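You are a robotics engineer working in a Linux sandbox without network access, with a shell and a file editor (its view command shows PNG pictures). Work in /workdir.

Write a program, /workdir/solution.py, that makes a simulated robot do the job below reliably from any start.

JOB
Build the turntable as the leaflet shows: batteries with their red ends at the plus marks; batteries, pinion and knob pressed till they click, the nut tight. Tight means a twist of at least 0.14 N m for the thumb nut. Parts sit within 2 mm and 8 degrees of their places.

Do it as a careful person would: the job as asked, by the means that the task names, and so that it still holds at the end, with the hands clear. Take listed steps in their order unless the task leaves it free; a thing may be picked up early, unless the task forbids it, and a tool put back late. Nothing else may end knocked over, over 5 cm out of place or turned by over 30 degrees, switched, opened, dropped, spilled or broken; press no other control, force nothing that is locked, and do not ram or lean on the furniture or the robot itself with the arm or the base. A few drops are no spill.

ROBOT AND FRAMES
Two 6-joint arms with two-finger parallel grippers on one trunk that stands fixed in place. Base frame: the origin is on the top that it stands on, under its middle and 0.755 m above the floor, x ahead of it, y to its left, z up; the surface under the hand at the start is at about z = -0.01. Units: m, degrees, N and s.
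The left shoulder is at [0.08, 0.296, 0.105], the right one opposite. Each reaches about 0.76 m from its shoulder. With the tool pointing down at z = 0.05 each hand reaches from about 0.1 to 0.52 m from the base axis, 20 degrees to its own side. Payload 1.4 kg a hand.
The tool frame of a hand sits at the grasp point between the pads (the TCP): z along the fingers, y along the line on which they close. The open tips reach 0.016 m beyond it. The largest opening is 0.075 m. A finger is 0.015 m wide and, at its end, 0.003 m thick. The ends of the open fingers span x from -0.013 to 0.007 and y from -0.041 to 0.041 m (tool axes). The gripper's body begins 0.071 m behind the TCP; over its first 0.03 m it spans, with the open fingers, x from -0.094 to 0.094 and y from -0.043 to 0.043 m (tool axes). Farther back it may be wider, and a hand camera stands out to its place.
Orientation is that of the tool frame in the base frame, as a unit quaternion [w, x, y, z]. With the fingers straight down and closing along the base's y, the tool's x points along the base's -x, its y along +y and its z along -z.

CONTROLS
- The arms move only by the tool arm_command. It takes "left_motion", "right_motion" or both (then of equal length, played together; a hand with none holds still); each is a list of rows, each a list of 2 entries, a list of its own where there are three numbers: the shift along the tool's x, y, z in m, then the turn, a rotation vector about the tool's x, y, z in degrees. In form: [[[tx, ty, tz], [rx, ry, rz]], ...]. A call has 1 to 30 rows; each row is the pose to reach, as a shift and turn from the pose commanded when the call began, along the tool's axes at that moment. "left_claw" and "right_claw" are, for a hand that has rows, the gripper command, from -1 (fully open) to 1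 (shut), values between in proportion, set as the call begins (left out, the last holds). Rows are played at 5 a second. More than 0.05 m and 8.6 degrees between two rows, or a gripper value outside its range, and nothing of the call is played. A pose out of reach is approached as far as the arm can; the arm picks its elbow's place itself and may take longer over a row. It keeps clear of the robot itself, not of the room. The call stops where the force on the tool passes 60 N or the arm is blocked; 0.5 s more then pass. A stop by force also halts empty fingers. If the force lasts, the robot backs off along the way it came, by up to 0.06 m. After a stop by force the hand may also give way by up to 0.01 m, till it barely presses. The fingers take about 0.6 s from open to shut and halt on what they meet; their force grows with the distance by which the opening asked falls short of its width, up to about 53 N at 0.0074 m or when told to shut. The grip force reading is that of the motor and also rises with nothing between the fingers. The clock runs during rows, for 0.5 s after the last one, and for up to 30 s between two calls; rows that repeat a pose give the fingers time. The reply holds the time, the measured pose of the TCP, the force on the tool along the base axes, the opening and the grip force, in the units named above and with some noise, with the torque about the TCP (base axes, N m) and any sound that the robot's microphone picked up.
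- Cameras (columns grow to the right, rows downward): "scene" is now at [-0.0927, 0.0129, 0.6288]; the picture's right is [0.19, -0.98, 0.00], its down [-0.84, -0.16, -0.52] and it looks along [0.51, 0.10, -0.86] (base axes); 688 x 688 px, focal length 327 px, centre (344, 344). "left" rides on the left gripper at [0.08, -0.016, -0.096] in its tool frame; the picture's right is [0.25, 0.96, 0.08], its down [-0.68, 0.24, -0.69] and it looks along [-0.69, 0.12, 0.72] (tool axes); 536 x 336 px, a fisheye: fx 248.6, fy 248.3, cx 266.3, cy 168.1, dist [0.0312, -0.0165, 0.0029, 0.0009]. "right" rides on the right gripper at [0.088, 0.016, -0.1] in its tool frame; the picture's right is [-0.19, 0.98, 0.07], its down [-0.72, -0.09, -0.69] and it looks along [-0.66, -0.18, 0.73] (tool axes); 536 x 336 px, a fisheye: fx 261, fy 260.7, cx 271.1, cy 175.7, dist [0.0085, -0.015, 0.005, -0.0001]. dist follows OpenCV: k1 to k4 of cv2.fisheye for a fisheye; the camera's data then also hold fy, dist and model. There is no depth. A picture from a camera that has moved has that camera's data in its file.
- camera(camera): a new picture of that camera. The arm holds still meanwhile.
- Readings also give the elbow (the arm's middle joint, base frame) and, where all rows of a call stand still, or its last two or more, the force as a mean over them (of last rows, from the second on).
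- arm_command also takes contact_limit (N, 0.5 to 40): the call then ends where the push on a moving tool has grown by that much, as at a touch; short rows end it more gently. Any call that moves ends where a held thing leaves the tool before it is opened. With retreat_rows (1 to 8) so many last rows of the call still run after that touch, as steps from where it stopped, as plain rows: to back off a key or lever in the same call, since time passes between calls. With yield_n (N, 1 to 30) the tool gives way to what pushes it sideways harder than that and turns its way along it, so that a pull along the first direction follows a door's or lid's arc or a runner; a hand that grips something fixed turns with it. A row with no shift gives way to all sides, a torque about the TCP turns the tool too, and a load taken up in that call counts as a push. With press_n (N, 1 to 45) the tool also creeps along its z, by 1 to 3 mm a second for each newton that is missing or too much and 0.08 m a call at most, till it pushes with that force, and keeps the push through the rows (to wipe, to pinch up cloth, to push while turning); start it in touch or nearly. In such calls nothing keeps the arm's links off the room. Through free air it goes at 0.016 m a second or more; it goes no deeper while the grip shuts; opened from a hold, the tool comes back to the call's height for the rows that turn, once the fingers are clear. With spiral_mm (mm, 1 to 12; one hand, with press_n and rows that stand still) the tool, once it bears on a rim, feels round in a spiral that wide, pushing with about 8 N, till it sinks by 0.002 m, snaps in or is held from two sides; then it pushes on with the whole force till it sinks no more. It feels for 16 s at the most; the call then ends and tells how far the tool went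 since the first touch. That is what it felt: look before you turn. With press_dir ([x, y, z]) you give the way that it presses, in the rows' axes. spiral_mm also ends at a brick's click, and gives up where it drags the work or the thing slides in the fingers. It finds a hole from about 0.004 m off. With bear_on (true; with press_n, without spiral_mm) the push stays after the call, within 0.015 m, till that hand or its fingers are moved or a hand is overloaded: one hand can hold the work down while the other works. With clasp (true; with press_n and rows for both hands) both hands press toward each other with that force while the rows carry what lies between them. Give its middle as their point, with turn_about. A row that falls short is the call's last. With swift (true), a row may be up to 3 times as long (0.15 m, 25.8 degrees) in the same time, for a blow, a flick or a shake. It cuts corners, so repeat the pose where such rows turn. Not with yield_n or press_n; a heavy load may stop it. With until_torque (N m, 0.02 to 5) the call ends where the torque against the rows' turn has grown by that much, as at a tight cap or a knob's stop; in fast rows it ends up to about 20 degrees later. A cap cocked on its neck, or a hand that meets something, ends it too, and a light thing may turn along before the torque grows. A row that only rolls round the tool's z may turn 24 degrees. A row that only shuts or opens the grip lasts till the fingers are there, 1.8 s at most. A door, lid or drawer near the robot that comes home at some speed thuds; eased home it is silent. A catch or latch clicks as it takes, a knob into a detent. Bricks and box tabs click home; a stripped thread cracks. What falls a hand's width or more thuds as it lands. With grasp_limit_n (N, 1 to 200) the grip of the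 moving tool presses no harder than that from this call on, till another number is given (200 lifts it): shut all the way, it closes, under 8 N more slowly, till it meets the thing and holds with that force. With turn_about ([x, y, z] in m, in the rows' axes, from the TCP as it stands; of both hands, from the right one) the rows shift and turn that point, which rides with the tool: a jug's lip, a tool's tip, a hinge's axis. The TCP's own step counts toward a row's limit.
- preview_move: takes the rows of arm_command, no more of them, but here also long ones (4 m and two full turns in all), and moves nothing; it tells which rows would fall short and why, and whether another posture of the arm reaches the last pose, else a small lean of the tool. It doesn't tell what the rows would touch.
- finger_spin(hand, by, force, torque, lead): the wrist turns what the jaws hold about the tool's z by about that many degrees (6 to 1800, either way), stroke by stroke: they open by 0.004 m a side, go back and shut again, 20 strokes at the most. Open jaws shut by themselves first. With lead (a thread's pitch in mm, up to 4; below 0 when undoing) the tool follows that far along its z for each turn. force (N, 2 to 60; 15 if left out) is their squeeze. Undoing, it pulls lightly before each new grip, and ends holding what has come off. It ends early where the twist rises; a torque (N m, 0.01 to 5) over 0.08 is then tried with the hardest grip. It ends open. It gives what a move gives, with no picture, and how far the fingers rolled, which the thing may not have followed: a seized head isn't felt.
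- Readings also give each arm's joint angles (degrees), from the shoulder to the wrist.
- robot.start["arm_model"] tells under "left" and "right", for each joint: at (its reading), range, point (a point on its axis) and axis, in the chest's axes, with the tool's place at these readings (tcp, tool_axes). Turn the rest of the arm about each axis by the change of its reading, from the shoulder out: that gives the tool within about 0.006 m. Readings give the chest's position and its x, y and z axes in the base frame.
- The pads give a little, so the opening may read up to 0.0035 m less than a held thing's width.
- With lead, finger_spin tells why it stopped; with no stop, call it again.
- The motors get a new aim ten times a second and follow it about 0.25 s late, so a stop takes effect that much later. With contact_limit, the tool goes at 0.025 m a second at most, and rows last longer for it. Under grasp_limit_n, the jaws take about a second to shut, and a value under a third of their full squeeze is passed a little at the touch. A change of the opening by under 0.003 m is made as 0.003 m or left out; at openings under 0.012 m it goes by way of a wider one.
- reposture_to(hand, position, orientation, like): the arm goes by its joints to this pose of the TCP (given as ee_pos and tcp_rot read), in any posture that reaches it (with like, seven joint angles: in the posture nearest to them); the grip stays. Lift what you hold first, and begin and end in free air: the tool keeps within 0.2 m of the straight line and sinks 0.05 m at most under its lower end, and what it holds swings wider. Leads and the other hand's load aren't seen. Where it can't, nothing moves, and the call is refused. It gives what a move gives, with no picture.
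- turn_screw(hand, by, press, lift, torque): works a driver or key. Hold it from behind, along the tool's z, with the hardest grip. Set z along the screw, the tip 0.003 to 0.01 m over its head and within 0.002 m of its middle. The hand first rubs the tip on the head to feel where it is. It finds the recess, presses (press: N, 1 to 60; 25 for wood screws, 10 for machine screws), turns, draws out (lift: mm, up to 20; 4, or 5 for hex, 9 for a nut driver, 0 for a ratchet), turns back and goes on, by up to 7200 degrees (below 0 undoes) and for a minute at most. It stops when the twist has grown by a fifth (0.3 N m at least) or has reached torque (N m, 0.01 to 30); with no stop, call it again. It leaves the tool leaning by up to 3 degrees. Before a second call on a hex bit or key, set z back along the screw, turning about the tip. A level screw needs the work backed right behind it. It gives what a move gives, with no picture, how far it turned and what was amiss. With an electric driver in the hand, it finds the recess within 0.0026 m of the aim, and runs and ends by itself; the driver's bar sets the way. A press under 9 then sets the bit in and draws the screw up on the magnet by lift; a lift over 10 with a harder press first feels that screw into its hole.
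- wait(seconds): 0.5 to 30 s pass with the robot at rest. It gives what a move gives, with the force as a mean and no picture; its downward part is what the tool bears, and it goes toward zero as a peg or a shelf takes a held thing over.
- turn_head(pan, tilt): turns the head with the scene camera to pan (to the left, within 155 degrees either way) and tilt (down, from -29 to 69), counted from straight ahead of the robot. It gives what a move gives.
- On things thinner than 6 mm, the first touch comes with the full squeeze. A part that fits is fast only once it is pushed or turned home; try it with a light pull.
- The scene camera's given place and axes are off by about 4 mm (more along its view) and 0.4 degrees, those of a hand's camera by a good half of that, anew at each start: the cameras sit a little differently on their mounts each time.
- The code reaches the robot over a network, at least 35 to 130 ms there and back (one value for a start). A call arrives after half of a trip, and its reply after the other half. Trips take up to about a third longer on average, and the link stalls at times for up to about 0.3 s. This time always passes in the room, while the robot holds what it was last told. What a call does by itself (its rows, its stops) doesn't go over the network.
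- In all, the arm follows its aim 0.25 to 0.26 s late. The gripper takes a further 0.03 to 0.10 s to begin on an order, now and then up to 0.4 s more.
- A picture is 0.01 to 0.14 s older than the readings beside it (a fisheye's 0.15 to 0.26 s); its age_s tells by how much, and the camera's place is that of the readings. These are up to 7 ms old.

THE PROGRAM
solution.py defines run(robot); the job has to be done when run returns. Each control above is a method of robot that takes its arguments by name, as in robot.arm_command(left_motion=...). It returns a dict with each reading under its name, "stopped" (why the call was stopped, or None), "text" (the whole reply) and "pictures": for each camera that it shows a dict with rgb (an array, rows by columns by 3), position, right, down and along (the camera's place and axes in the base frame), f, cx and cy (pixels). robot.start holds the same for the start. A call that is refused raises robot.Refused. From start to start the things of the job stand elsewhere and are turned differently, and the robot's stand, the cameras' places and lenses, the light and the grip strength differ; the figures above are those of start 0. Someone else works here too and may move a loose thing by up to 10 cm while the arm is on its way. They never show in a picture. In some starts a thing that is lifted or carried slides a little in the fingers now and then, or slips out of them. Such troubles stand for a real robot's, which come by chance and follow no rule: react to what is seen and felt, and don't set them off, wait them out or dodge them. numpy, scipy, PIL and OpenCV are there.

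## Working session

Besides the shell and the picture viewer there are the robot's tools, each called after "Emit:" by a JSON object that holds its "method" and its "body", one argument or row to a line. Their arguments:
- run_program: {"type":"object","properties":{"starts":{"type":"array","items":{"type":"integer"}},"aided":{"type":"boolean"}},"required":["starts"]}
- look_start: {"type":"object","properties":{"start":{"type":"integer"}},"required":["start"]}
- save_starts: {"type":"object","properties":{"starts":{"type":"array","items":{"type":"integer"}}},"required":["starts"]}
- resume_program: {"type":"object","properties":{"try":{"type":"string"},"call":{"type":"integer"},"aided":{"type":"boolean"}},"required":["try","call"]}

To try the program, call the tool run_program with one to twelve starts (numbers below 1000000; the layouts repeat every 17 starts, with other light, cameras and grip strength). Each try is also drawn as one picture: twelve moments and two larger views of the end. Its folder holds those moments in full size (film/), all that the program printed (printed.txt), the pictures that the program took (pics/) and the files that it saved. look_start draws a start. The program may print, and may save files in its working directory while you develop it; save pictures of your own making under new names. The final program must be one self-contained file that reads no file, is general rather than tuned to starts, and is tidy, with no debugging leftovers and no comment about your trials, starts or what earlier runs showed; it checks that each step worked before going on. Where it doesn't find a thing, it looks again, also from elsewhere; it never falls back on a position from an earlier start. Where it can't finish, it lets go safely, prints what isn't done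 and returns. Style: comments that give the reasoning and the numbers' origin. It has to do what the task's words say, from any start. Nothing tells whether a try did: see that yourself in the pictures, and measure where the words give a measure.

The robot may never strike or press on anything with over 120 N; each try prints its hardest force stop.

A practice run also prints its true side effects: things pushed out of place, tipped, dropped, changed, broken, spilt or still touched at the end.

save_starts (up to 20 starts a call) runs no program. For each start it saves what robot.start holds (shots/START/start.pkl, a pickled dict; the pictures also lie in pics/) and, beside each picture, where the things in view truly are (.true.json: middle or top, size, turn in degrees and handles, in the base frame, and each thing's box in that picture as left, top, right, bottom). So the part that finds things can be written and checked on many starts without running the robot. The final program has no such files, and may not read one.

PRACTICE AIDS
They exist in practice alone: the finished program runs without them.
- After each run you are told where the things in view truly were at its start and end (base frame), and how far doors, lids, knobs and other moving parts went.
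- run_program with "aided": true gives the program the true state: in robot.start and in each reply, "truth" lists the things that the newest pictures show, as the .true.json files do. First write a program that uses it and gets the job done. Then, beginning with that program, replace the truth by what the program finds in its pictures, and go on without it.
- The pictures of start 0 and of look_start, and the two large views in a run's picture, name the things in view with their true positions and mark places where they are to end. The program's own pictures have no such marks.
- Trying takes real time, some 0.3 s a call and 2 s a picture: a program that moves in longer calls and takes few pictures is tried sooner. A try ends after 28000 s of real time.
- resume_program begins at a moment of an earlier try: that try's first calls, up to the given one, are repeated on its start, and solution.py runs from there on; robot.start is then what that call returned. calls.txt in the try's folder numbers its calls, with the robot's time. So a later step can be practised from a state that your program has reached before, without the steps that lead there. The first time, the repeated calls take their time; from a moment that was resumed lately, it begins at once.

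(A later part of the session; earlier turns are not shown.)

```bash
cd /workdir && cat src/30_picture.py src/40_linkage.py src/50_room.py
```

```text
# ----------------------------------------------------------------------------
# Pictures, and fitting a solid model to the edges in them.
# ----------------------------------------------------------------------------

def likeness(colours, wanted, hue_spread=0.3, shade_spread=0.6):
    """From 1 for the same colour down to 0. The spreads are those of the colours' logarithms."""
    ratio = np.log((np.maximum(colours, 0) + 0.06) / (np.asarray(wanted) + 0.06))
    shade = ratio.mean(-1)
    return np.exp(-(shade / shade_spread) ** 2 - (length(ratio - shade[..., None]) / hue_spread) ** 2)


class Picture:
    """A hand camera's picture with its lens, the camera's pose and the hand's (solids, pose)."""

    def __init__(self, data, pose, gains, hand):
        self.pose, self.eye, self.hand = pose, pose[:3, 3], hand
        self.rgb = (data["rgb"] * (gains / 255)).astype(np.float32)
        self.smooth = cv2.GaussianBlur(self.rgb, (0, 0), 0.7)
        self.focal = np.array([data["f"], data["fy"]])
        self.centre = np.array([data["cx"], data["cy"]])
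        self.dist = np.r_[np.asarray(data["dist"])[::-1], 1.0]
        self.size = np.array(self.rgb.shape[1::-1])

    def pixels(self, points):
        points = (points - self.eye) @ self.pose[:3, :3]
        off_axis = np.maximum(np.hypot(points[..., 0], points[..., 1]), 1e-12)
        angle = np.arctan2(off_axis, points[..., 2])
        scale = angle * np.polyval(self.dist, angle * angle) / off_axis
        return points[..., :2] * scale[..., None] * self.focal + self.centre

    def rays(self, pixels):
        flat = (pixels - self.centre) / self.focal
        angle = radius = np.maximum(length(flat), 1e-12)
        for _ in range(5):
            angle = radius / np.polyval(self.dist, angle * angle)
        rays = np.concatenate([flat * (np.sin(angle) / radius)[..., None], np.cos(angle)[..., None]], -1)
        return rays @ self.pose[:3, :3].T

    def shows(self, pixels, margin=4):
        """Whether pixels lie in the frame and in the lens's image circle (radius 275 px)."""
        return (((pixels > margin) & (pixels < self.size - 1 - margin)).all(-1)
                & (length(pixels - self.centre) < 265 - margin))

    def clear(self):
        """An image that is 1 where the room shows, and 0 on and near the fingers."""
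        pixels = np.mgrid[2:self.size[0]:4, 2:self.size[1]:4].T
        depth, _ = cast_rays([self.hand], self.eye, self.rays(pixels).reshape(-1, 3))
        clear = np.isinf(depth).reshape(pixels.shape[:2]) & self.shows(pixels, 0)
        return cv2.resize(cv2.erode(np.float32(clear), None, borderValue=0), self.size)

    def standing_out(self):
        """An image that is near 1 where the colour differs from that of its surroundings."""
        small = np.uint8(255 * self.smooth[2::4, 2::4].clip(0, 1))
        return 1 - likeness(self.smooth, cv2.resize(cv2.medianBlur(small, 25), self.size) / np.float32(255), 0.2, 0.35)

    def sample(self, pixels, image=None):
        """The image at a two-dimensional array of pixels."""
        return cv2.remap(self.smooth if image is None else image, pixels.astype(np.float32), None,
                         cv2.INTER_CUBIC, borderMode=cv2.BORDER_REPLICATE)

    def colours_at(self, points):
        return self.sample(self.pixels(points)[None])[0]

    def sees(self, points):
        """Whether points lie in the frame, clear of the fingers."""
        return self.sample(self.pixels(points)[None], self.clear)[0] > 0.5


class Outline:
    """The visible edges of a body in a picture, with the colours expected on either side."""

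    def __init__(self, picture, solids, pose, others=(), step_px=3.0):
        self.picture = picture
        eye = apply(inverse(pose), picture.eye)
        spacing = step_px * length(eye) / picture.focal[0]
        parts = [(*solid.outline(eye, spacing), i) for i, solid in enumerate(solids) if solid.outlined]
        points, tangents = (np.vstack([part[k] for part in parts]) for k in (0, 1))
        owners = np.concatenate([np.full(len(part[0]), part[2]) for part in parts])
        pixels = picture.pixels(apply(pose, points))
        along = picture.pixels(apply(pose, points + 0.1 * MM * tangents)) - pixels
        normals = unit(along)[:, ::-1] * [1, -1]
        keep = picture.shows(pixels)
        points, pixels, normals, owners = points[keep], pixels[keep], normals[keep], owners[keep]

        # Rays just beside the edge tell whether it is hidden. Rays 2.2 px off tell
        # whether another edge lies so near that the blur would merge the two.
        offsets = np.array([-2.2, -0.2, 0.2, 2.2])
        rays = picture.rays(pixels + offsets[:, None, None] * normals)
        depth, colours = cast_rays([(solids, pose), *others], picture.eye, rays.reshape(-1, 3))
        depth, colours = depth.reshape(4, -1), colours.reshape(4, -1, 3)
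        behind = np.minimum(depth[1], depth[2]) - length(apply(pose, points) - picture.eye)
        known = np.nan_to_num(colours, nan=5.0)
        changes = np.diff(known, axis=0)
        sizes = np.minimum(length(changes), 0.7)
        alike = (changes * changes[1]).sum(-1) > 0
        clutter = (sizes * np.where(alike, 2.0, 0.7))[[0, 2]].max(0)
        keep = (behind > -3 * MM) & (sizes[1] > 0.15) & (clutter < sizes[1])
        self.points, self.pixels, self.normals = points[keep], pixels[keep], normals[keep]
        self.owners = owners[keep]
        self.before, self.after = colours[1, keep], colours[2, keep]

    def strengths(self, reach):
        """How strongly the colour changes as expected, every half pixel along each normal."""
        offsets = np.arange(-reach - 2, reach + 2.25, 0.5)
        strip = self.picture.sample(self.pixels[:, None] + offsets[:, None] * self.normals[:, None])
        # Where the model doesn't know the background, the picture supplies it.
        before = np.where(np.isnan(self.before[:, None]), strip[:, :-8], self.before[:, None])
        after = np.where(np.isnan(self.after[:, None]), strip[:, 8:], self.after[:, None])
        slope = strip[:, 5:-3] - strip[:, 3:-5]
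        agreement = (unit(slope) * unit(after - before)).sum(-1)
        return offsets[4:-4], length(slope) * np.clip(0.5 + agreement, 0, 1)

    def matches(self, reach):
        """The three strongest edges across each point: their offsets in px and strengths."""
        offsets, strength = self.strengths(reach)
        left, middle, right = strength[:, :-2], strength[:, 1:-1], strength[:, 2:]
        peaks = np.where((middle > left) & (middle >= right), middle, 0)
        fine = offsets[1:-1] + 0.25 * (right - left) / np.maximum(2 * middle - left - right, 1e-6)
        best = np.argsort(-peaks, axis=1)[:, :3]
        return np.take_along_axis(fine, best, 1), np.take_along_axis(peaks, best, 1)

    def best_slide(self, reach, blur):
        """The shift, within reach px, that lays the outline on the strongest edges."""
        pixels = self.pixels.round().astype(int)
        low, high = pixels.min(0), pixels.max(0)
        crop = self.picture.sample(np.mgrid[low[0] - reach:high[0] + reach + 1, low[1] - reach:high[1] + reach + 1].T)
        down, right = np.gradient(cv2.GaussianBlur(crop, (0, 0), blur) * blur, axis=(0, 1))
        score = np.zeros((2 * reach + 1, 2 * reach + 1))
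        for (u, v), normal, change in zip(pixels - low, self.normals, self.after - self.before):
            window = np.s_[v:v + 2 * reach + 1, u:u + 2 * reach + 1]
            slope = normal[0] * right[window] + normal[1] * down[window]
            score += np.tanh((length(slope) if np.isnan(change[0]) else slope @ change) / 0.08)
        return np.array(np.unravel_index(score.argmax(), score.shape))[::-1] - reach

    def moves(self, pose):
        """How far each point lies along its normal when the body has this pose (px)."""
        return ((self.picture.pixels(apply(pose, self.points)) - self.pixels) * self.normals).sum(1)

    def jacobian(self, pose):
        here = self.moves(pose)
        return np.array([(self.moves(nudged(pose, 0.01 * axis)) - here) / 0.01 for axis in np.eye(6)]).T


class Fit:
    """A body's pose, fitted to the edges of one picture.

    doubt is the covariance of a pose (mm and degrees, as in nudged). support is
    the share of the outline's points that lie on an edge, and count their number.
    """

    def __init__(self, picture, solids, guess, doubt, others=(), reaches=(8, 4, 2.5), start=None):
        self.pose = guess if start is None else start
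        self.support, self.count, self.doubt = 0.0, 0, doubt
        prior = np.linalg.inv(doubt)
        for reach in reaches:
            outline = Outline(picture, solids, self.pose, others)
            if len(outline.points) < 8:
                self.support = 0.0
                return
            found, strength = outline.matches(reach)
            # Slopes under 0.015 a pixel are grain; from 0.06 on an edge counts in full.
            trust = np.clip((strength - 0.015) / 0.045, 0, 1) * strength / (strength[:, :1] + 1e-6)
            jacobian = outline.jacobian(self.pose)
            rows = np.arange(len(found))
            for scale in np.geomspace(reach / 2, max(0.5, reach / 6), 5):
                errors = found - outline.moves(self.pose)[:, None]
                likely = trust / (1 + (errors / scale) ** 2) ** 2
                error, weight = errors[rows, likely.argmax(1)], likely.max(1)
                # Neighbouring points err together, so each counts as if 2 * scale px off.
                weighted = jacobian.T * weight / (2 * scale) ** 2
                self.doubt = np.linalg.inv(weighted @ jacobian + prior)
                pull = weighted @ error + prior @ difference(self.pose, guess)
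                self.pose = nudged(self.pose, self.doubt @ pull)
            on_edge = (abs(found - outline.moves(self.pose)[:, None]) < 1.0) & (trust > 0.15)
            self.count, self.support = len(found), on_edge.any(1).mean()


def slid(picture, solids, pose, others, reach, blur=1.4):
    """A coarse fit: the pose swung about the camera till the outline meets edges."""
    outline = Outline(picture, solids, pose, others, step_px=4.0)
    if len(outline.points) < 8:
        return pose
    middle = np.median(outline.pixels, axis=0)
    before, after = picture.rays(middle), picture.rays(middle + outline.best_slide(reach, blur))
    return about(picture.eye, swing(before, after)) @ pose


# ----------------------------------------------------------------------------
# The arm's links, and the errors between its readings and where it truly is.
# ----------------------------------------------------------------------------

DOWN = turn(y=180)  # fingers straight down, closing along the base's y

# Link sizes as robot.start["arm_model"] gives them. The TCP lies 44 mm off the last axis.
UPPER_ARM = np.array([0, 0, 0.264])
FOREARM = np.array([0.245, 0, 0.060])
WRIST = np.array([0, 0, -0.074])
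HAND = np.array([0.044, 0, 0.1662])
SHOULDER = np.array([0.02, 0, 0])
STIFFNESS = np.array([80, 80, 80, 10, 10, 10])  # N m per radian, measured by pressing on the table


class Linkage:
    """Kinematics of one arm. Joint angles are counted alike for both arms: the first,
    fifth and sixth from straight ahead, the others as the robot reads them."""

    # What may be wrong: six joint zeros (degrees), the sag of four joints (degrees per N m), the
    # hand's seat (mm, degrees) and the foot's place (mm). Means and spreads are measured by camera.
    USUAL = np.r_[0, -0.9, 0, 0, 0, 0, 0.08, 0.05, 0.55, 0.1, 0, 0, -1.5, np.zeros(6)]
    SPREAD = np.r_[0.6, 0.7, 0.7, 2.2, 1.6, 2.5, 0.05, 0.07, 0.2, 0.5, 0.6, 0.6, 1.2, 0.25, 0.25, 0.25, 12, 6, 4]

    def __init__(self, side):
        self.base = np.array([0.06, 0.3 if side == "left" else -0.3, 0.105])
        self.errors = self.USUAL.copy()

    def frames(self, q):
        """Poses of the shoulder, the elbow, the wrist and the tool."""
        shoulder = shift(*self.base) @ turn(z=q[0]) @ shift(*SHOULDER)
        elbow = shoulder @ turn(y=q[1]) @ shift(*UPPER_ARM)
        wrist = elbow @ turn(y=q[2] - 90) @ shift(*FOREARM) @ turn(y=q[3] - 90)
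        tool = wrist @ shift(*WRIST) @ turn(x=q[4]) @ turn(z=q[5]) @ DOWN @ shift(*HAND)
        return shoulder, elbow, wrist, tool

    def joints(self, tool):
        """The joint angles for a tool pose; out of reach, the elbow comes out straight."""
        centre = apply(tool, -HAND) - self.base
        swivel = heading(centre)
        back = turn(z=-swivel)
        m = (back @ tool @ DOWN)[:3, :3]
        pitch, roll, spin = np.degrees([np.arctan2(m[0, 2], m[2, 2]), -np.arcsin(np.clip(m[1, 2], -1, 1)),
                                        np.arctan2(m[1, 0], m[1, 1])])
        wrist = apply(back, centre) - apply(turn(y=pitch), WRIST) - SHOULDER
        a, b = length(UPPER_ARM), length(FOREARM)
        bend = np.arccos(np.clip((wrist @ wrist - a * a - b * b) / (2 * a * b), -1, 1))
        lift = np.degrees(np.arctan2(wrist[0], wrist[2]) - np.arctan2(b * np.sin(bend), a + b * np.cos(bend)))
        elbow = np.degrees(bend + np.arctan2(FOREARM[2], FOREARM[0]))
        return np.array([swivel, lift, elbow, pitch - lift - elbow + 180, roll, spin])

    def slips(self, q, errors):
        """By how much the true joint angles exceed the readings q."""
        shoulder, elbow, wrist, tool = self.frames(q)
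        flat = inverse(shoulder)
        elbow_x, wrist_x = (flat @ elbow)[0, 3], (flat @ wrist)[0, 3]
        hand = apply(flat @ tool, [-0.04, 0, -0.11])
        # Torques of rough weights: 12 N at the elbow, 10 N each at the wrist and the hand.
        torques = np.array([12 * elbow_x + 10 * (wrist_x + hand[0]), 10 * (wrist_x + hand[0] - 2 * elbow_x),
                            10 * (hand[0] - wrist_x), -10 * hand[1]])
        return errors[:6] + np.r_[0, errors[6:10] * torques, 0]

    def true_pose(self, reading, errors=None):
        errors = self.errors if errors is None else errors
        q = self.joints(reading)
        return shift(*errors[16:] * MM) @ nudged(self.frames(q + self.slips(q, errors))[3], errors[10:16])

    def oddity(self, errors):
        """How unusual such errors are, in standard deviations. Straight ahead of the
        shoulder, the readings are set to give the fingertips' place within about 2 mm."""
        home = placed(DOWN, self.base + [0.24, 0, -0.055])
        return np.r_[(errors - self.USUAL) / self.SPREAD, difference(home, self.true_pose(home, errors))[:3] / 2]

    def read_joints(self, true_pose):
        """The joint readings at which the tool truly has this pose."""
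        q = self.joints(shift(*-self.errors[16:] * MM) @ true_pose @ inverse(nudged(np.eye(4), self.errors[10:16])))
        return q - self.slips(q - self.slips(q, self.errors), self.errors)

    def reading(self, true_pose):
        return self.frames(self.read_joints(true_pose))[3]

    def slack(self, true_pose):
        """Degrees left to the nearest joint limit; the elbow is also kept from straightening."""
        q = self.read_joints(true_pose)
        return min(q[1] + 60, q[2] - 27, 165 - q[2], 87 - abs(q[3]), 86 - abs(q[4]), 116 - abs(q[5]))

    def pushing(self, tool, point, force):
        """The pose to command so that a tool held at this pose pushes its point with this force."""
        q = self.joints(tool)
        levers = [apply(self.frames(q + 0.01 * axis)[3], point) - apply(tool, point) for axis in np.eye(6)]
        return self.frames(q + np.degrees(np.array(levers) / np.radians(0.01) @ force / STIFFNESS))[3]


# ----------------------------------------------------------------------------
# What is known of the room, and how much space a hand has in it.
# ----------------------------------------------------------------------------

CRAMPED = 8
ELBOW_RADIUS = 0.06
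# The fifth joint's motor stands far out from the wrist, on the side away from the shoulder.
WRIST_MOTOR = Block([(x, 32 * y, 32 * z - 74) for x in (0, 100) for y, z, _ in circle(12)], BLACK)


class Trouble(Exception):
    """A step didn't work."""


class Part:
    """A part that has been seen."""

    def __init__(self, kind, pose):
        self.kind, self.pose = kind, pose
        self.seat = None  # its pose in the housing's frame, once it is built in

    @property
    def middle(self):
        return apply(self.pose, self.kind.middle)


@functools.cache
def hand_shell(width):
    """The hand's blocks at this opening, each with the gap (m) that it should keep."""
    rail, *fingers = finger_solids(width)
    camera = Block([(x, y, z) for y in (-42, 42) for x, z in
                    ((97, -83), (113, -100), (85, -130), (-10, -130), (-10, -105))], BLACK)
    wrist = box((-80, -8), (-36, 36), (-230, -100), BLACK)
    # The farther from the fingertips, the less exactly the hand is steered.
    return [*zip(fingers, np.array([0, 1, 3] * 2) * MM), (rail, 4 * MM), (camera, 4 * MM), (wrist, 8 * MM)]


class Room:
    def __init__(self):
        self.board = Part(BOARD, np.eye(4))
        self.housing = None
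        self.parts = [self.board, Part(FEET, np.eye(4))]  # the housing will be one of them, too

    @property
    def level(self):
        return self.board.pose[2, 3]

    def on_board(self, points):
        """Points' x and y in the board's frame, in mm."""
        return np.moveaxis(apply(inverse(self.board.pose), points), -1, 0)[:2] / MM

    def ground(self, points):
        """The height of the board or the bare table below these points."""
        return self.level - BOARD_THICKNESS * MM * ~board_covers(*self.on_board(points))

    def wall_gaps(self, points):
        x, y = self.on_board(points)
        return np.minimum(BACK_WALL - x, SIDE_WALLS - abs(y)) * MM

    def is_open(self, points):
        """Whether a part can lie there: within the walls, and not under the leaflet."""
        x, y = self.on_board(points)
        return (self.wall_gaps(points) > 0) & ((x < LEAFLET_FOOT[0]) | (y < LEAFLET_FOOT[1]))

    def place(self, part, pose):
        part.pose = pose
        for other in self.parts:
            if other.seat is not None:
                other.pose = self.housing.pose @ other.seat

    def loose(self, kind):
        return [part for part in self.parts if part.kind is kind and part.seat is None]

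    def beside(self, part, eye):
        """Solids and poses of the other parts that may hide this one or stand behind it."""
        def cone(thing):
            share = thing.kind.reach / length(thing.middle - eye)
            return np.degrees(np.arcsin(share)) if share < 1 else 180

        return [(other.kind.solids, other.pose) for other in self.parts if other is not part
                and angle_between(part.middle - eye, other.middle - eye) < cone(part) + cone(other)]

    def points(self, without=None):
        """Points on everything that stands on the table."""
        return np.vstack([apply(self.board.pose, LEAFLET),
                          *(apply(part.pose, part.kind.skin) for part in self.parts if part is not without)])


class Space:
    """Rates poses of one hand by how cramped they are, with things standing as they do now."""

    def __init__(self, arm, without=None):
        self.links, self.room = arm.links, arm.room
        self.points = self.room.points(without or arm.held)
        self.tall = self.points[self.points[:, 2] > 0.06]

    def gap(self, tool, width, enough=0.02):
        """The hand's least gap to things and the table, beyond what its blocks should keep."""
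        shell = hand_shell(round(width))
        gaps = [apply(tool, block.corners)[:, 2].min() - self.room.level - keep for block, keep in shell if keep]
        local = apply(inverse(tool), self.points)
        local = local[(local[:, 2] < 0.016 + enough) & (abs(local[:, 1]) < 0.065 + enough)
                      & (abs(local[:, 0]) < 0.115 + enough)]
        return min(gaps + [block.distance(local).min(initial=enough + keep) - keep for block, keep in shell])

    def load_gap(self, kind, pose):
        """The least gap between things and a carried part."""
        local = apply(inverse(pose), self.points) - kind.middle
        gaps = np.maximum(length(local[:, :2]) - kind.radius, abs(local[:, 2]) - kind.height / 2)
        return min(gaps.min(), self.room.wall_gaps(apply(pose, kind.skin)).min())

    def cost(self, tool, width, enough=0.005):
        """0 for a roomy pose. From about CRAMPED on, the arm is likely to touch something."""
        slack = self.links.slack(tool)
        if slack < 0:
            return np.inf
        shoulder, elbow, wrist, _ = self.links.frames(self.links.joints(tool))
        blocks = [block for block, _ in hand_shell(round(width))]
        # The arm's foot, its upper arm and the camera's mast are up to 0.05 m in radius.
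        trunk = np.vstack([np.linspace(self.links.base * [1, 1, 0], self.links.base, 4),
                           np.linspace(shoulder[:3, 3], elbow[:3, 3], 9), np.linspace(0 * UP, 0.3 * UP, 9)])
        to_trunk = min(block.distance(apply(inverse(tool), trunk)).min() for block in blocks) - 0.05
        outermost = np.vstack([apply(tool, np.vstack([block.corners for block in blocks])),
                               apply(wrist, WRIST_MOTOR.corners), elbow[:3, 3] + ELBOW_RADIUS * circle(16)])
        to_room = min(WRIST_MOTOR.distance(apply(inverse(wrist), self.tall)).min(),
                      self.room.wall_gaps(outermost).min())
        cost = short(slack, 6) + 4 * short(to_trunk, 0.02) + 2 * CRAMPED * short(to_room, 0.012 + enough)
        return cost if cost > 4 * CRAMPED else cost + 4 * short(self.gap(tool, width, enough), enough)


def short(value, enough):
    """0 while the value is enough; 1 when it is down to nothing."""
    return max(0.0, 1 - value / enough) ** 2



def cheapest(options, more_cost):
    """The total cost and the best of some (cost, option), where more_cost(option) is slow to reckon."""
    best = np.inf, None
    for cost, option in sorted(options, key=lambda entry: entry[0]):
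        if cost >= best[0]:
            break
        cost += more_cost(option)
        if cost < best[0]:
            best = cost, option
    return best
```

```bash
cd /workdir && cat src/60_arm.py src/65_search.py src/70_calibrate.py src/75_survey.py
```

```text
# ----------------------------------------------------------------------------
# One arm with its camera.
# ----------------------------------------------------------------------------

OPEN = 75  # mm


def read_pose(reply, side):
    pose = shift(*reply[side + "_ee_pos"])
    pose[:3, :3] = Rotation.from_quat(np.roll(reply[side + "_tcp_rot"], -1)).as_matrix()
    return pose


def camera_pose(data):
    pose = shift(*data["position"])
    pose[:3, :3] = Rotation.from_matrix(np.c_[data["right"], data["down"], data["along"]]).as_matrix()
    return pose


class Arm:
    def __init__(self, robot, side, room):
        self.robot, self.side, self.room = robot, side, room
        self.links = Linkage(side)
        self.other = None
        self.gains = np.ones(3)
        self.held = self.grip = None  # the part in the fingers, and its pose in the tool frame
        self.note(robot.start)
        self.data = robot.start["pictures"].get(side) or robot.camera(camera=side)["pictures"][side]
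        self.given_mount = self.mount = inverse(self.reading) @ camera_pose(self.data)

    def note(self, reply):
        self.reply = reply
        self.reading = read_pose(reply, self.side)
        self.width = reply[self.side + "_gripper_width"] / MM
        self.force = np.array(reply[self.side + "_wrist_force"])
        if self.held:
            self.held.pose = self.pose @ self.grip
        return reply

    @property
    def pose(self):
        """Where the tool truly is, as well as that is known."""
        return self.links.true_pose(self.reading)

    @property
    def hand(self):
        return finger_solids(self.width), self.pose

    def look(self):
        self.data = self.robot.camera(camera=self.side)["pictures"][self.side]
        self.reading = camera_pose(self.data) @ inverse(self.given_mount)
        return self.develop(self.data)

    def develop(self, data):
        """A picture from the camera's data, with the calibration as it is now."""
        tool = self.links.true_pose(camera_pose(data) @ inverse(self.given_mount))
        return Picture(data, tool @ self.mount, self.gains, (finger_solids(self.width), tool))

    def play(self, poses, width=None, **options):
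        """One arm_command. Its rows count from the last command, not from where the soft
        joints have come to rest, so rows taken from the reading also cancel the sag."""
        moves = [difference(self.reading, self.links.reading(pose)).round(2) for pose in poses]
        options[self.side + "_motion"] = [[(move[:3] * MM).tolist(), move[3:].tolist()] for move in moves]
        if width is not None:
            options[self.side + "_claw"] = float(np.clip(1 - 2 * width / OPEN, -1, 1))
        reply = self.note(self.robot.arm_command(**options))
        if reply["stopped"] or "out of reach" in reply["text"]:
            raise Trouble(reply["stopped"] or "a pose was out of reach")
        return reply

    def follow(self, poses, **options):
        for first in range(0, len(poses), 30):
            self.play(poses[first:first + 30], **options)

    def slide(self, target, step=0.02, **options):
        """A straight move in rows of at most this length and 6 degrees."""
        start = self.pose
        move = difference(start, target)
        count = int(max(length(move[:3]) * MM / step, length(move[3:]) / 6)) + 1
        return self.follow([nudged(start, move * k / count) for k in range(1, count + 1)] + [target], **options)

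    def settle(self, target, within=0.5, tries=8):
        """Repeats a move till friction leaves the tool this near (mm) to its target."""
        for _ in range(tries):
            error = difference(self.pose, target)
            if length(error * [1, 1, 0.6, 0.5, 0.5, 0.3]) < within:
                break
            self.slide(target)

    def steer(self, point, goal):
        """One small shift that brings a point of the tool frame to the goal."""
        self.play([shift(*(goal - apply(self.pose, point))) @ self.pose])
        return apply(self.pose, point) - goal

    def press(self, rest, point, force):
        """Builds up a push and takes it back again, to the pose rest. Returns the reply."""
        shares = [*np.linspace(0, 1, 4 + int(length(force) / 6))[1:], 1, 1, 0.75, 0.5, 0.25, 0, 0]
        return self.play([self.links.pushing(rest, point, share * force) for share in shares])

    def open(self, width):
        return self.play([self.pose] * 2, width)

    def swing_through(self, stops):
        """Poses along straight lines in joint space, close enough to be rows."""
        poses = []
        for a, b in zip(stops, stops[1:]):
            qa, qb = self.links.joints(a), self.links.joints(b)
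            fine = [self.links.frames(q)[3] for q in np.linspace(qa, qb, 5)]
            moves = np.array([difference(p, q) for p, q in zip(fine, fine[1:])])
            count = int(4 * max(length(moves[:, :3]).max() / 35, length(moves[:, 3:]).max() / 8)) + 1
            poses += [self.links.frames(q)[3] for q in np.linspace(qa, qb, count + 1)[1:]]
        return poses

    def lookout(self, swivel, yaw=0):
        """A high pose near the arm's own foot, where it meets nothing even in an unknown room."""
        return shift(*self.links.base[:2], 0.15) @ turn(z=swivel) @ shift(0.2) @ turn(z=yaw) @ DOWN

    def park(self):
        rest = self.lookout(40 if self.side == "left" else 0)
        if length(difference(self.pose, rest)) > 25:
            self.fly(rest)

    def travel(self, target):
        self.other.park()
        self.fly(target)

    def fly(self, target):
        """A move through the air, on the lowest of a few routes that keeps clear of things."""
        start, space = self.pose, Space(self)

        def raised(pose, rise, inward):
            toward_foot = unit((self.links.base - pose[:3, 3]) * [1, 1, 0])
            return shift(*(inward * toward_foot + max(0, rise - pose[2, 3]) * UP)) @ pose

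        def cost(pose):
            total = space.cost(pose, self.width, enough=0.02)
            if self.held:
                total += 4 * short(space.load_gap(self.held.kind, pose @ self.grip), 0.02)
            return total

        best, route = np.inf, None
        for inward, rise in itertools.product((0, 0.05, -0.05, 0.1, -0.1, 0.16), (0, 0.08, 0.11, 0.135, 0.16)):
            detour = 6 * rise + 10 * abs(inward)
            stops = [raised(pose, rise, inward) for pose in (start, target)]
            if detour > best or min(map(self.links.slack, stops)) < min(0, self.links.slack(start)):
                continue
            poses = self.swing_through([start, *stops, target])
            halfway = [nudged(a, difference(a, b) / 2) for a, b in zip([start, *poses], poses)]
            worst = 0
            for pose in poses + halfway:
                if min(length(difference(pose, end)) for end in (start, target)) > 3:
                    worst = max(worst, cost(pose))
                if worst + detour >= best:
                    break
            else:
                best, route = worst + detour, poses
        log('route', round(best, 1), len(route or []))
        if best > 3 * CRAMPED:
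            raise Trouble("no free way for the hand")
        return self.follow(route + [target])


# ----------------------------------------------------------------------------
# Finding things: colours, seen from above, suggest places; fitted outlines decide.
# ----------------------------------------------------------------------------

SURE = 0.6
CELL = 2.5 * MM
TABLE = np.mgrid[-0.1:0.7:CELL, -0.65:0.85:CELL, 0:1].transpose(1, 2, 3, 0)[:, :, 0]


def from_above(pictures, images, heights):
    """The mean of some images, one for each picture, over the table's cells.

    Near views count most, and nan stands for pixels that tell nothing.
    """
    points = TABLE + np.multiply.outer(heights, UP)
    total, weights = 0, 0.02
    for picture, image in zip(pictures, images):
        pixels = picture.pixels(points)
        values = picture.sample(pixels, np.float32(np.where(picture.clear > 0.5, image, np.nan)))
        weight = ~np.isnan(values) * (0.2 / length(points - picture.eye)) ** 4
        total, weights = total + weight * np.nan_to_num(values), weights + weight
    return np.float32(total / weights)


def around(reach):
    """x and y (mm) of a square of cells round the origin."""
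    count = int(reach / CELL)
    return np.mgrid[-count:count + 1, -count:count + 1] * CELL / MM


def find_board(room, pictures):
    """Places the board where its near edge and its notch best divide blue from wood."""
    blueness = [np.tanh(4 * (picture.smooth @ [-1, 0, 1]) / (picture.smooth @ [1, 0, 1] + 0.1) + 0.4)
                for picture in pictures]
    seen = from_above(pictures, blueness, room.level)
    x, y = around(0.62)
    shape = np.float32(board_covers(x, y))
    border = (shape - cv2.GaussianBlur(shape, (0, 0), 15 * MM / CELL)) * (x < 120) * (abs(y) < 540)

    def match(yaw):
        turned = cv2.warpAffine(border, cv2.getRotationMatrix2D((len(x) // 2,) * 2, yaw, 1), x.shape)
        _, score, _, cell = cv2.minMaxLoc(cv2.filter2D(seen, -1, turned, borderType=cv2.BORDER_CONSTANT))
        return score, yaw, cell[::-1]

    _, yaw, _ = max(map(match, np.arange(-30.0, 31, 3)))
    _, yaw, cell = max(map(match, np.arange(yaw - 2, yaw + 2.1, 0.25)))
    room.board.pose = placed(turn(z=yaw), TABLE[cell] + room.level * UP)


def balance_colours(arm, pictures):
    """Sets a camera's gains so that the board comes out in its own blue."""
    room = arm.room
    points = TABLE[board_covers(*room.on_board(TABLE)) & room.is_open(TABLE)][::7] + room.level * UP
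    colours = np.vstack([picture.colours_at(points)[picture.sees(points)] for picture in pictures])
    blueness = colours[:, 2] - colours[:, 0]
    arm.gains = arm.gains * BOARD_BLUE / np.median(colours[blueness > np.percentile(blueness, 30)], axis=0)


def patches(room, seen, radius, count):
    """The places where a round patch of this radius stands out most in a view from above."""
    distance = np.hypot(*around(radius + 0.015)) * MM
    inside, outside = distance < radius, (distance > radius) & (distance < radius + 0.015)
    score = cv2.filter2D(seen * room.is_open(TABLE), -1, inside / inside.sum() - outside / outside.sum())
    places = []
    for _ in range(count):
        place = TABLE[np.unravel_index(score.argmax(), score.shape)]
        places.append(place + room.ground(place) * UP)
        score[length(TABLE - place) < radius + 0.012] = -1
    return places


def blotted(cells, shape):
    """A mask of this shape that covers a cloud of cells and the small gaps between them."""
    cells, mask = cells.round().astype(int), np.zeros(shape, np.uint8)
    mask[tuple(cells[((cells >= 0) & (cells < shape)).all(1)].T)] = 1
    return cv2.morphologyEx(mask, cv2.MORPH_CLOSE, None)


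def sight(room, part, picture, doubt, slide=0):
    """Fits a part near its last pose, after sliding its outline by up to so many px."""
    solids, others = part.kind.solids, [picture.hand, *room.beside(part, picture.eye)]
    start, reaches = part.pose, (6, 4, 2.5)
    if slide:
        start = slid(picture, solids, part.pose, others, slide)
    if slide > 20:
        reaches = (10, *reaches)
    fit = Fit(picture, solids, part.pose, doubt, others, reaches, start)
    log('sight', part.kind.name, (fit.pose - part.pose)[:3, 3] / MM, difference(part.pose, fit.pose)[3:], round(fit.support, 2), fit.count)
    return fit


def find_big(room, kind, pictures, grey):
    """The housing or the platter, in pictures whose poses may still be some degrees off."""
    images = [likeness(picture.smooth, grey, hue_spread=0.12, shade_spread=1.5) for picture in pictures]
    places = patches(room, from_above(pictures, images, room.level + FLOOR * MM), kind.radius, 3)
    # The fit takes in a turn of 8 degrees; turns nearly square to the board are tried first.
    for skew, place in itertools.product((0, 15, -15, 30, -30, 45), places):
        rim = place + 0.1 * circle(24)
        views = sorted(pictures, key=lambda view: -view.sees(rim).mean() / length(view.eye - place))[:3]
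        guesses = [Part(kind, placed(room.board.pose @ turn(z=skew + spin), place)) for spin in (0, 90, 180, 270)]
        fits = [sight(room, guess, view, spread(30, 30, 6, 10), slide=40) for guess in guesses for view in views]
        best = max(fits, key=lambda fit: fit.support * (fit.count > 80))
        log('big', kind.name, skew, np.array([fit.support for fit in fits]))
        if best.support > 0.7 and best.count > 80:
            return Part(kind, placed(turn(z=heading(best.pose[:3, 0])), np.r_[best.pose[:2, 3], place[2]]))
    return None


def resemblance(room, part, pose, picture):
    """How well the picture's colours agree with those of the part at this pose, from 0 to 1."""
    kind = part.kind
    core = apply(pose, kind.middle + 0.7 * (kind.skin[::1 + len(kind.skin) // 80] - kind.middle))
    rays = unit(core - picture.eye)
    depth, colours = cast_rays([(kind.solids, pose)], picture.eye, rays)
    shown = picture.sees(core) & (depth < cast_rays(room.beside(part, picture.eye), picture.eye, rays)[0])
    return likeness(picture.colours_at(core)[shown], colours[shown], 0.5, 1.0).sum() / max(shown.sum(), 1)


def postures(kind, place):
    """The ways in which a part may lie with its main body over this place."""
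    poses = [placed(turn(z=spin), place) for spin in ((0, 30, 60) if kind.square else (0,))]
    if kind.rolls:
        lying = shift(z=kind.radius) @ turn(y=90) @ shift(z=-kind.solids[0].top / 2)
        poses += [placed(turn(z=yaw), place) @ lying for yaw in range(0, 360, 30)]
    return poses


def near_views(pictures, place):
    """Up to three pictures that show a place from about as near as any does."""
    views = sorted((view for view in pictures if view.sees(place + 0.015 * circle(8)).all()),
                   key=lambda view: length(view.eye - place))
    return [view for view in views[:3] if length(view.eye - place) < 1.5 * length(views[0].eye - place)]


def rate(room, part, views):
    """Fits a guess to some pictures, and gives it a mark from 0 to 1."""
    if not views:
        return 0
    # The guess may be off by much of the part's length, but hardly in height.
    part.pose = sight(room, part, views[0], spread(20, 1.5, 6, 10, part.pose), slide=18).pose
    doubt, marks, counts = spread(5, 2, 8, 10, part.pose), [0], [1]
    for view in views:
        fit = sight(room, part, view, doubt, slide=5)
        marks.append(fit.support * np.sqrt(resemblance(room, part, fit.pose, view)))
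        counts.append(fit.count)
        if view is views[0] or fit.support > 0.5:
            part.pose, doubt = fit.pose, fit.doubt + spread(1.5, 0.7, 0.3, 0.3, part.pose)
    return np.average(marks, weights=counts)


def examine(room, kind, place, pictures):
    """The mark and the best guess for a part of this kind near a place."""
    views = near_views(pictures, place)
    guesses = [Part(kind, pose) for pose in postures(kind, place)]
    return max(((rate(room, part, views), part) for part in guesses), key=lambda entry: entry[0])


def search(room, kind, pictures):
    """The mark and the best guess for a part of this kind that isn't known yet."""
    body, known, images = kind.solids[0], room.points(without=room.board), []
    for view in pictures:
        hidden = cv2.resize(blotted(view.pixels(known)[:, ::-1] / 4 - 0.4, view.size[::-1] // 4), view.size)
        images.append(np.where(hidden, np.nan, likeness(view.smooth, body.shades[1], 0.5, 0.9) * view.standing_out))
    # At this height there is the body, whether it stands or lies.
    seen = from_above(pictures, images, room.ground(TABLE) + min(body.top, 2 * body.radius) - 2 * MM)
    seen *= 1 - blotted((known - TABLE[0, 0])[:, :2] / CELL, seen.shape)
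    best = 0, None
    for place in patches(room, seen, body.radius, 12):
        best = max(best, examine(room, kind, place, pictures), key=lambda entry: entry[0])
        log('search', kind.name, place * 1e3, best[0])
        if best[0] > SURE:
            break
    return best


# ----------------------------------------------------------------------------
# Calibration: the fingers show how a camera sits on its hand, and a big part,
# seen from many sides, how the hand's true pose differs from its readings.
# ----------------------------------------------------------------------------

def calibrate_mount(arm):
    picture = arm.look()
    solids, tool = arm.hand
    # The camera's given place is good to 2.3 mm. Its turn can't be told from a shift here.
    fit = Fit(picture, solids, tool, spread(2.3, 2.3, 0.1, 0.1), start=slid(picture, solids, tool, (), 15))
    log('mount', arm.side, difference(tool, fit.pose), fit.support)
    arm.mount = inverse(fit.pose) @ picture.pose


def viewpoint(arm, point, height, yaw, pitch=0.0, roll=0.0, sight=27.0):
    """The tool pose, this high above a point, from which the camera sees it clear of the fingers.

    yaw counts from the direction in which the arm reaches out; pitch leans the fingers
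    away from the camera; sight is the angle between the line of sight and the fingers.
    """
    tool = turn(z=heading(point - arm.links.base) + yaw) @ turn(y=-pitch) @ turn(x=roll) @ DOWN
    eye = apply(tool, arm.mount[:3, 3] * [1, 0, 1])
    ray = apply(tool @ turn(y=-sight), UP)
    return placed(tool, point - eye + ray * (height + eye[2]) / ray[2])


def solve_links(arms, sightings):
    """Fits the arms' errors, and the poses of the parts that they saw lying level.

    A sighting holds the arm, its reading, the part, its pose in the tool frame and a weight matrix.
    """
    parts = list(dict.fromkeys(part for _, _, part, _, _ in sightings))
    split = 2 * len(Linkage.USUAL)

    def unpack(values):
        errors, moves = values[:split].reshape(2, -1), values[split:].reshape(-1, 4)
        return (dict(zip(arms, errors)),
                {part: nudged(part.pose, np.r_[move[:3], 0, 0, move[3]]) for part, move in zip(parts, moves)})

    def misfit(values):
        errors, poses = unpack(values)
        return np.concatenate([*(weight @ difference(poses[part], arm.links.true_pose(reading, errors[arm]) @ seen)
                                 for arm, reading, part, seen, weight in sightings),
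                               *(arm.links.oddity(errors[arm]) for arm in arms), values[split:] / 40])

    start = np.concatenate([*(arm.links.errors for arm in arms), np.zeros(4 * len(parts))])
    result = least_squares(misfit, start, loss="soft_l1", f_scale=2, max_nfev=6)
    errors, poses = unpack(result.x)
    log('links', result.x, result.fun[:6 * len(sightings)].reshape(-1, 6).std(0))
    for arm in arms:
        arm.links.errors = errors[arm]
    for part in parts:
        part.pose = poses[part]


def varied_views(arm, point, count):
    """Roomy tool poses that look at a point, with joint angles as different as can be."""
    space = Space(arm)
    views = [viewpoint(arm, point, *view) for view in itertools.product(
        (0.09, 0.13), range(-100, 101, 25), (-15, 0, 20, 35), (-20, 0, 20), (22, 34))]
    views = [view for view in views if space.cost(view, OPEN, enough=0.035) < 1]
    # The arm's big joints count double, as they move the hand farther.
    joints = np.array([arm.links.joints(view) for view in views]).reshape(-1, 6) * [2, 2, 2, 1, 1, 0.5]
    chosen = [length(joints - joints.mean(0)).argmin()] if views else []
    while len(chosen) < min(count, len(views)):
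        chosen.append(length(joints[:, None] - joints[chosen]).min(1).argmax())
    return [views[i] for i in chosen[:1] + sorted(chosen[1:], key=lambda i: joints[i, 5])]


def calibrate_links(room, arms, platter):
    """Each arm looks at the big part that is nearer to it; the housing also ties the two together."""
    near, far = sorted(arms, key=lambda arm: length(arm.links.base - room.housing.middle))
    sightings = []
    for arm, part, count in ((near, room.housing, 10), (far, platter, 8), (far, room.housing, 4)):
        for view in varied_views(arm, apply(part.pose, 0.02 * UP), count):
            arm.travel(view)
            fit = sight(room, part, arm.look(), spread(30, 30, 6, 10), slide=40)
            if fit.support > 0.6 and fit.count > 60:
                # Backlash adds about 1 mm and 0.2 degrees to the doubt of the fit itself.
                weight = np.linalg.inv(np.linalg.cholesky(fit.doubt + spread(1, 1, 0.2, 0.2)))
                sightings.append((arm, arm.reading, part, inverse(arm.pose) @ fit.pose, weight))
                solve_links(arms, sightings)


# ----------------------------------------------------------------------------
# Getting to know the table.
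# ----------------------------------------------------------------------------

def look_round(arms, offset):
    """Pictures from the lookouts, as (arm, data). The right arm only turns its hand toward its wall."""
    lookouts = {"left": [(swivel, 0) for swivel in (-70, -50, -25, 0, 25, 50, 75, 100)],
                "right": [(70, 0), (50, 0), (25, 0), (10, -90), (10, -45), (0, 0)]}
    shots = []
    for arm in arms:
        for swivel, yaw in lookouts[arm.side]:
            view = arm.lookout(swivel, yaw + offset)
            arm.follow(arm.swing_through([arm.pose, view]) + [view])
            arm.look()
            shots.append((arm, arm.data))
    return shots


def developed(shots, only=None):
    return [arm.develop(data) for arm, data in shots if only in (arm, None)]


def get_bearings(room, arms):
    """Finds the board, the housing and the platter, and calibrates the arms on them."""
    for arm in arms:
        arm.follow(arm.swing_through([arm.pose, arm.lookout(arm.links.joints(arm.pose)[0])]), width=OPEN)
        calibrate_mount(arm)
    shots = []
    for offset in (0, 20, -20):
        shots += look_round(arms, offset)
        find_board(room, developed(shots))
        for arm in arms:
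            balance_colours(arm, developed(shots, arm))
        room.housing = find_big(room, HOUSING, developed(shots), 0.65)
        platter = find_big(room, PLATTER, developed(shots), 0.15)
        if room.housing and platter:
            break
    else:
        raise Trouble("the housing or the platter isn't to be seen")
    room.parts += [room.housing, platter]
    calibrate_links(room, arms, platter)
    room.board.pose[2, 3] = room.housing.pose[2, 3]
    find_board(room, developed(shots))


def best_view(arm, point, height):
    """The cost and the pose of a roomy, steep view of a point."""
    space = Space(arm)
    views = [((pitch / 25) ** 2 + (roll / 25) ** 2 + (yaw / 120) ** 2, viewpoint(arm, point, height, yaw, pitch, roll, 22))
             for yaw in range(-120, 121, 20) for pitch in (-20, 0, 20, 35) for roll in (-25, 0, 25)]
    return cheapest(views, lambda view: space.cost(view, arm.width, enough=0.025))


def survey(room, arms, spots):
    """Close pictures of these spots on the table, each taken by the nearer arm."""
    pictures = []
    for spot in spots:
        arm = min(arms, key=lambda arm: length(arm.links.base - spot))
        cost, view = best_view(arm, spot, 0.125)
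        log('view', spot, cost)
        if cost < CRAMPED:
            arm.travel(view)
            pictures.append(arm.look())
    return pictures


def table_spots(room):
    """Spots all over the open table, in a winding order. A close picture covers about 0.15 m each way."""
    spots = np.array([(x, y, 0) for row, y in enumerate(np.linspace(-0.5, 0.5, 8))
                      for x in np.linspace(-0.27, 0.1, 4)[::(-1) ** row]])
    spots = apply(room.board.pose, spots)
    return spots[room.is_open(spots)]
```

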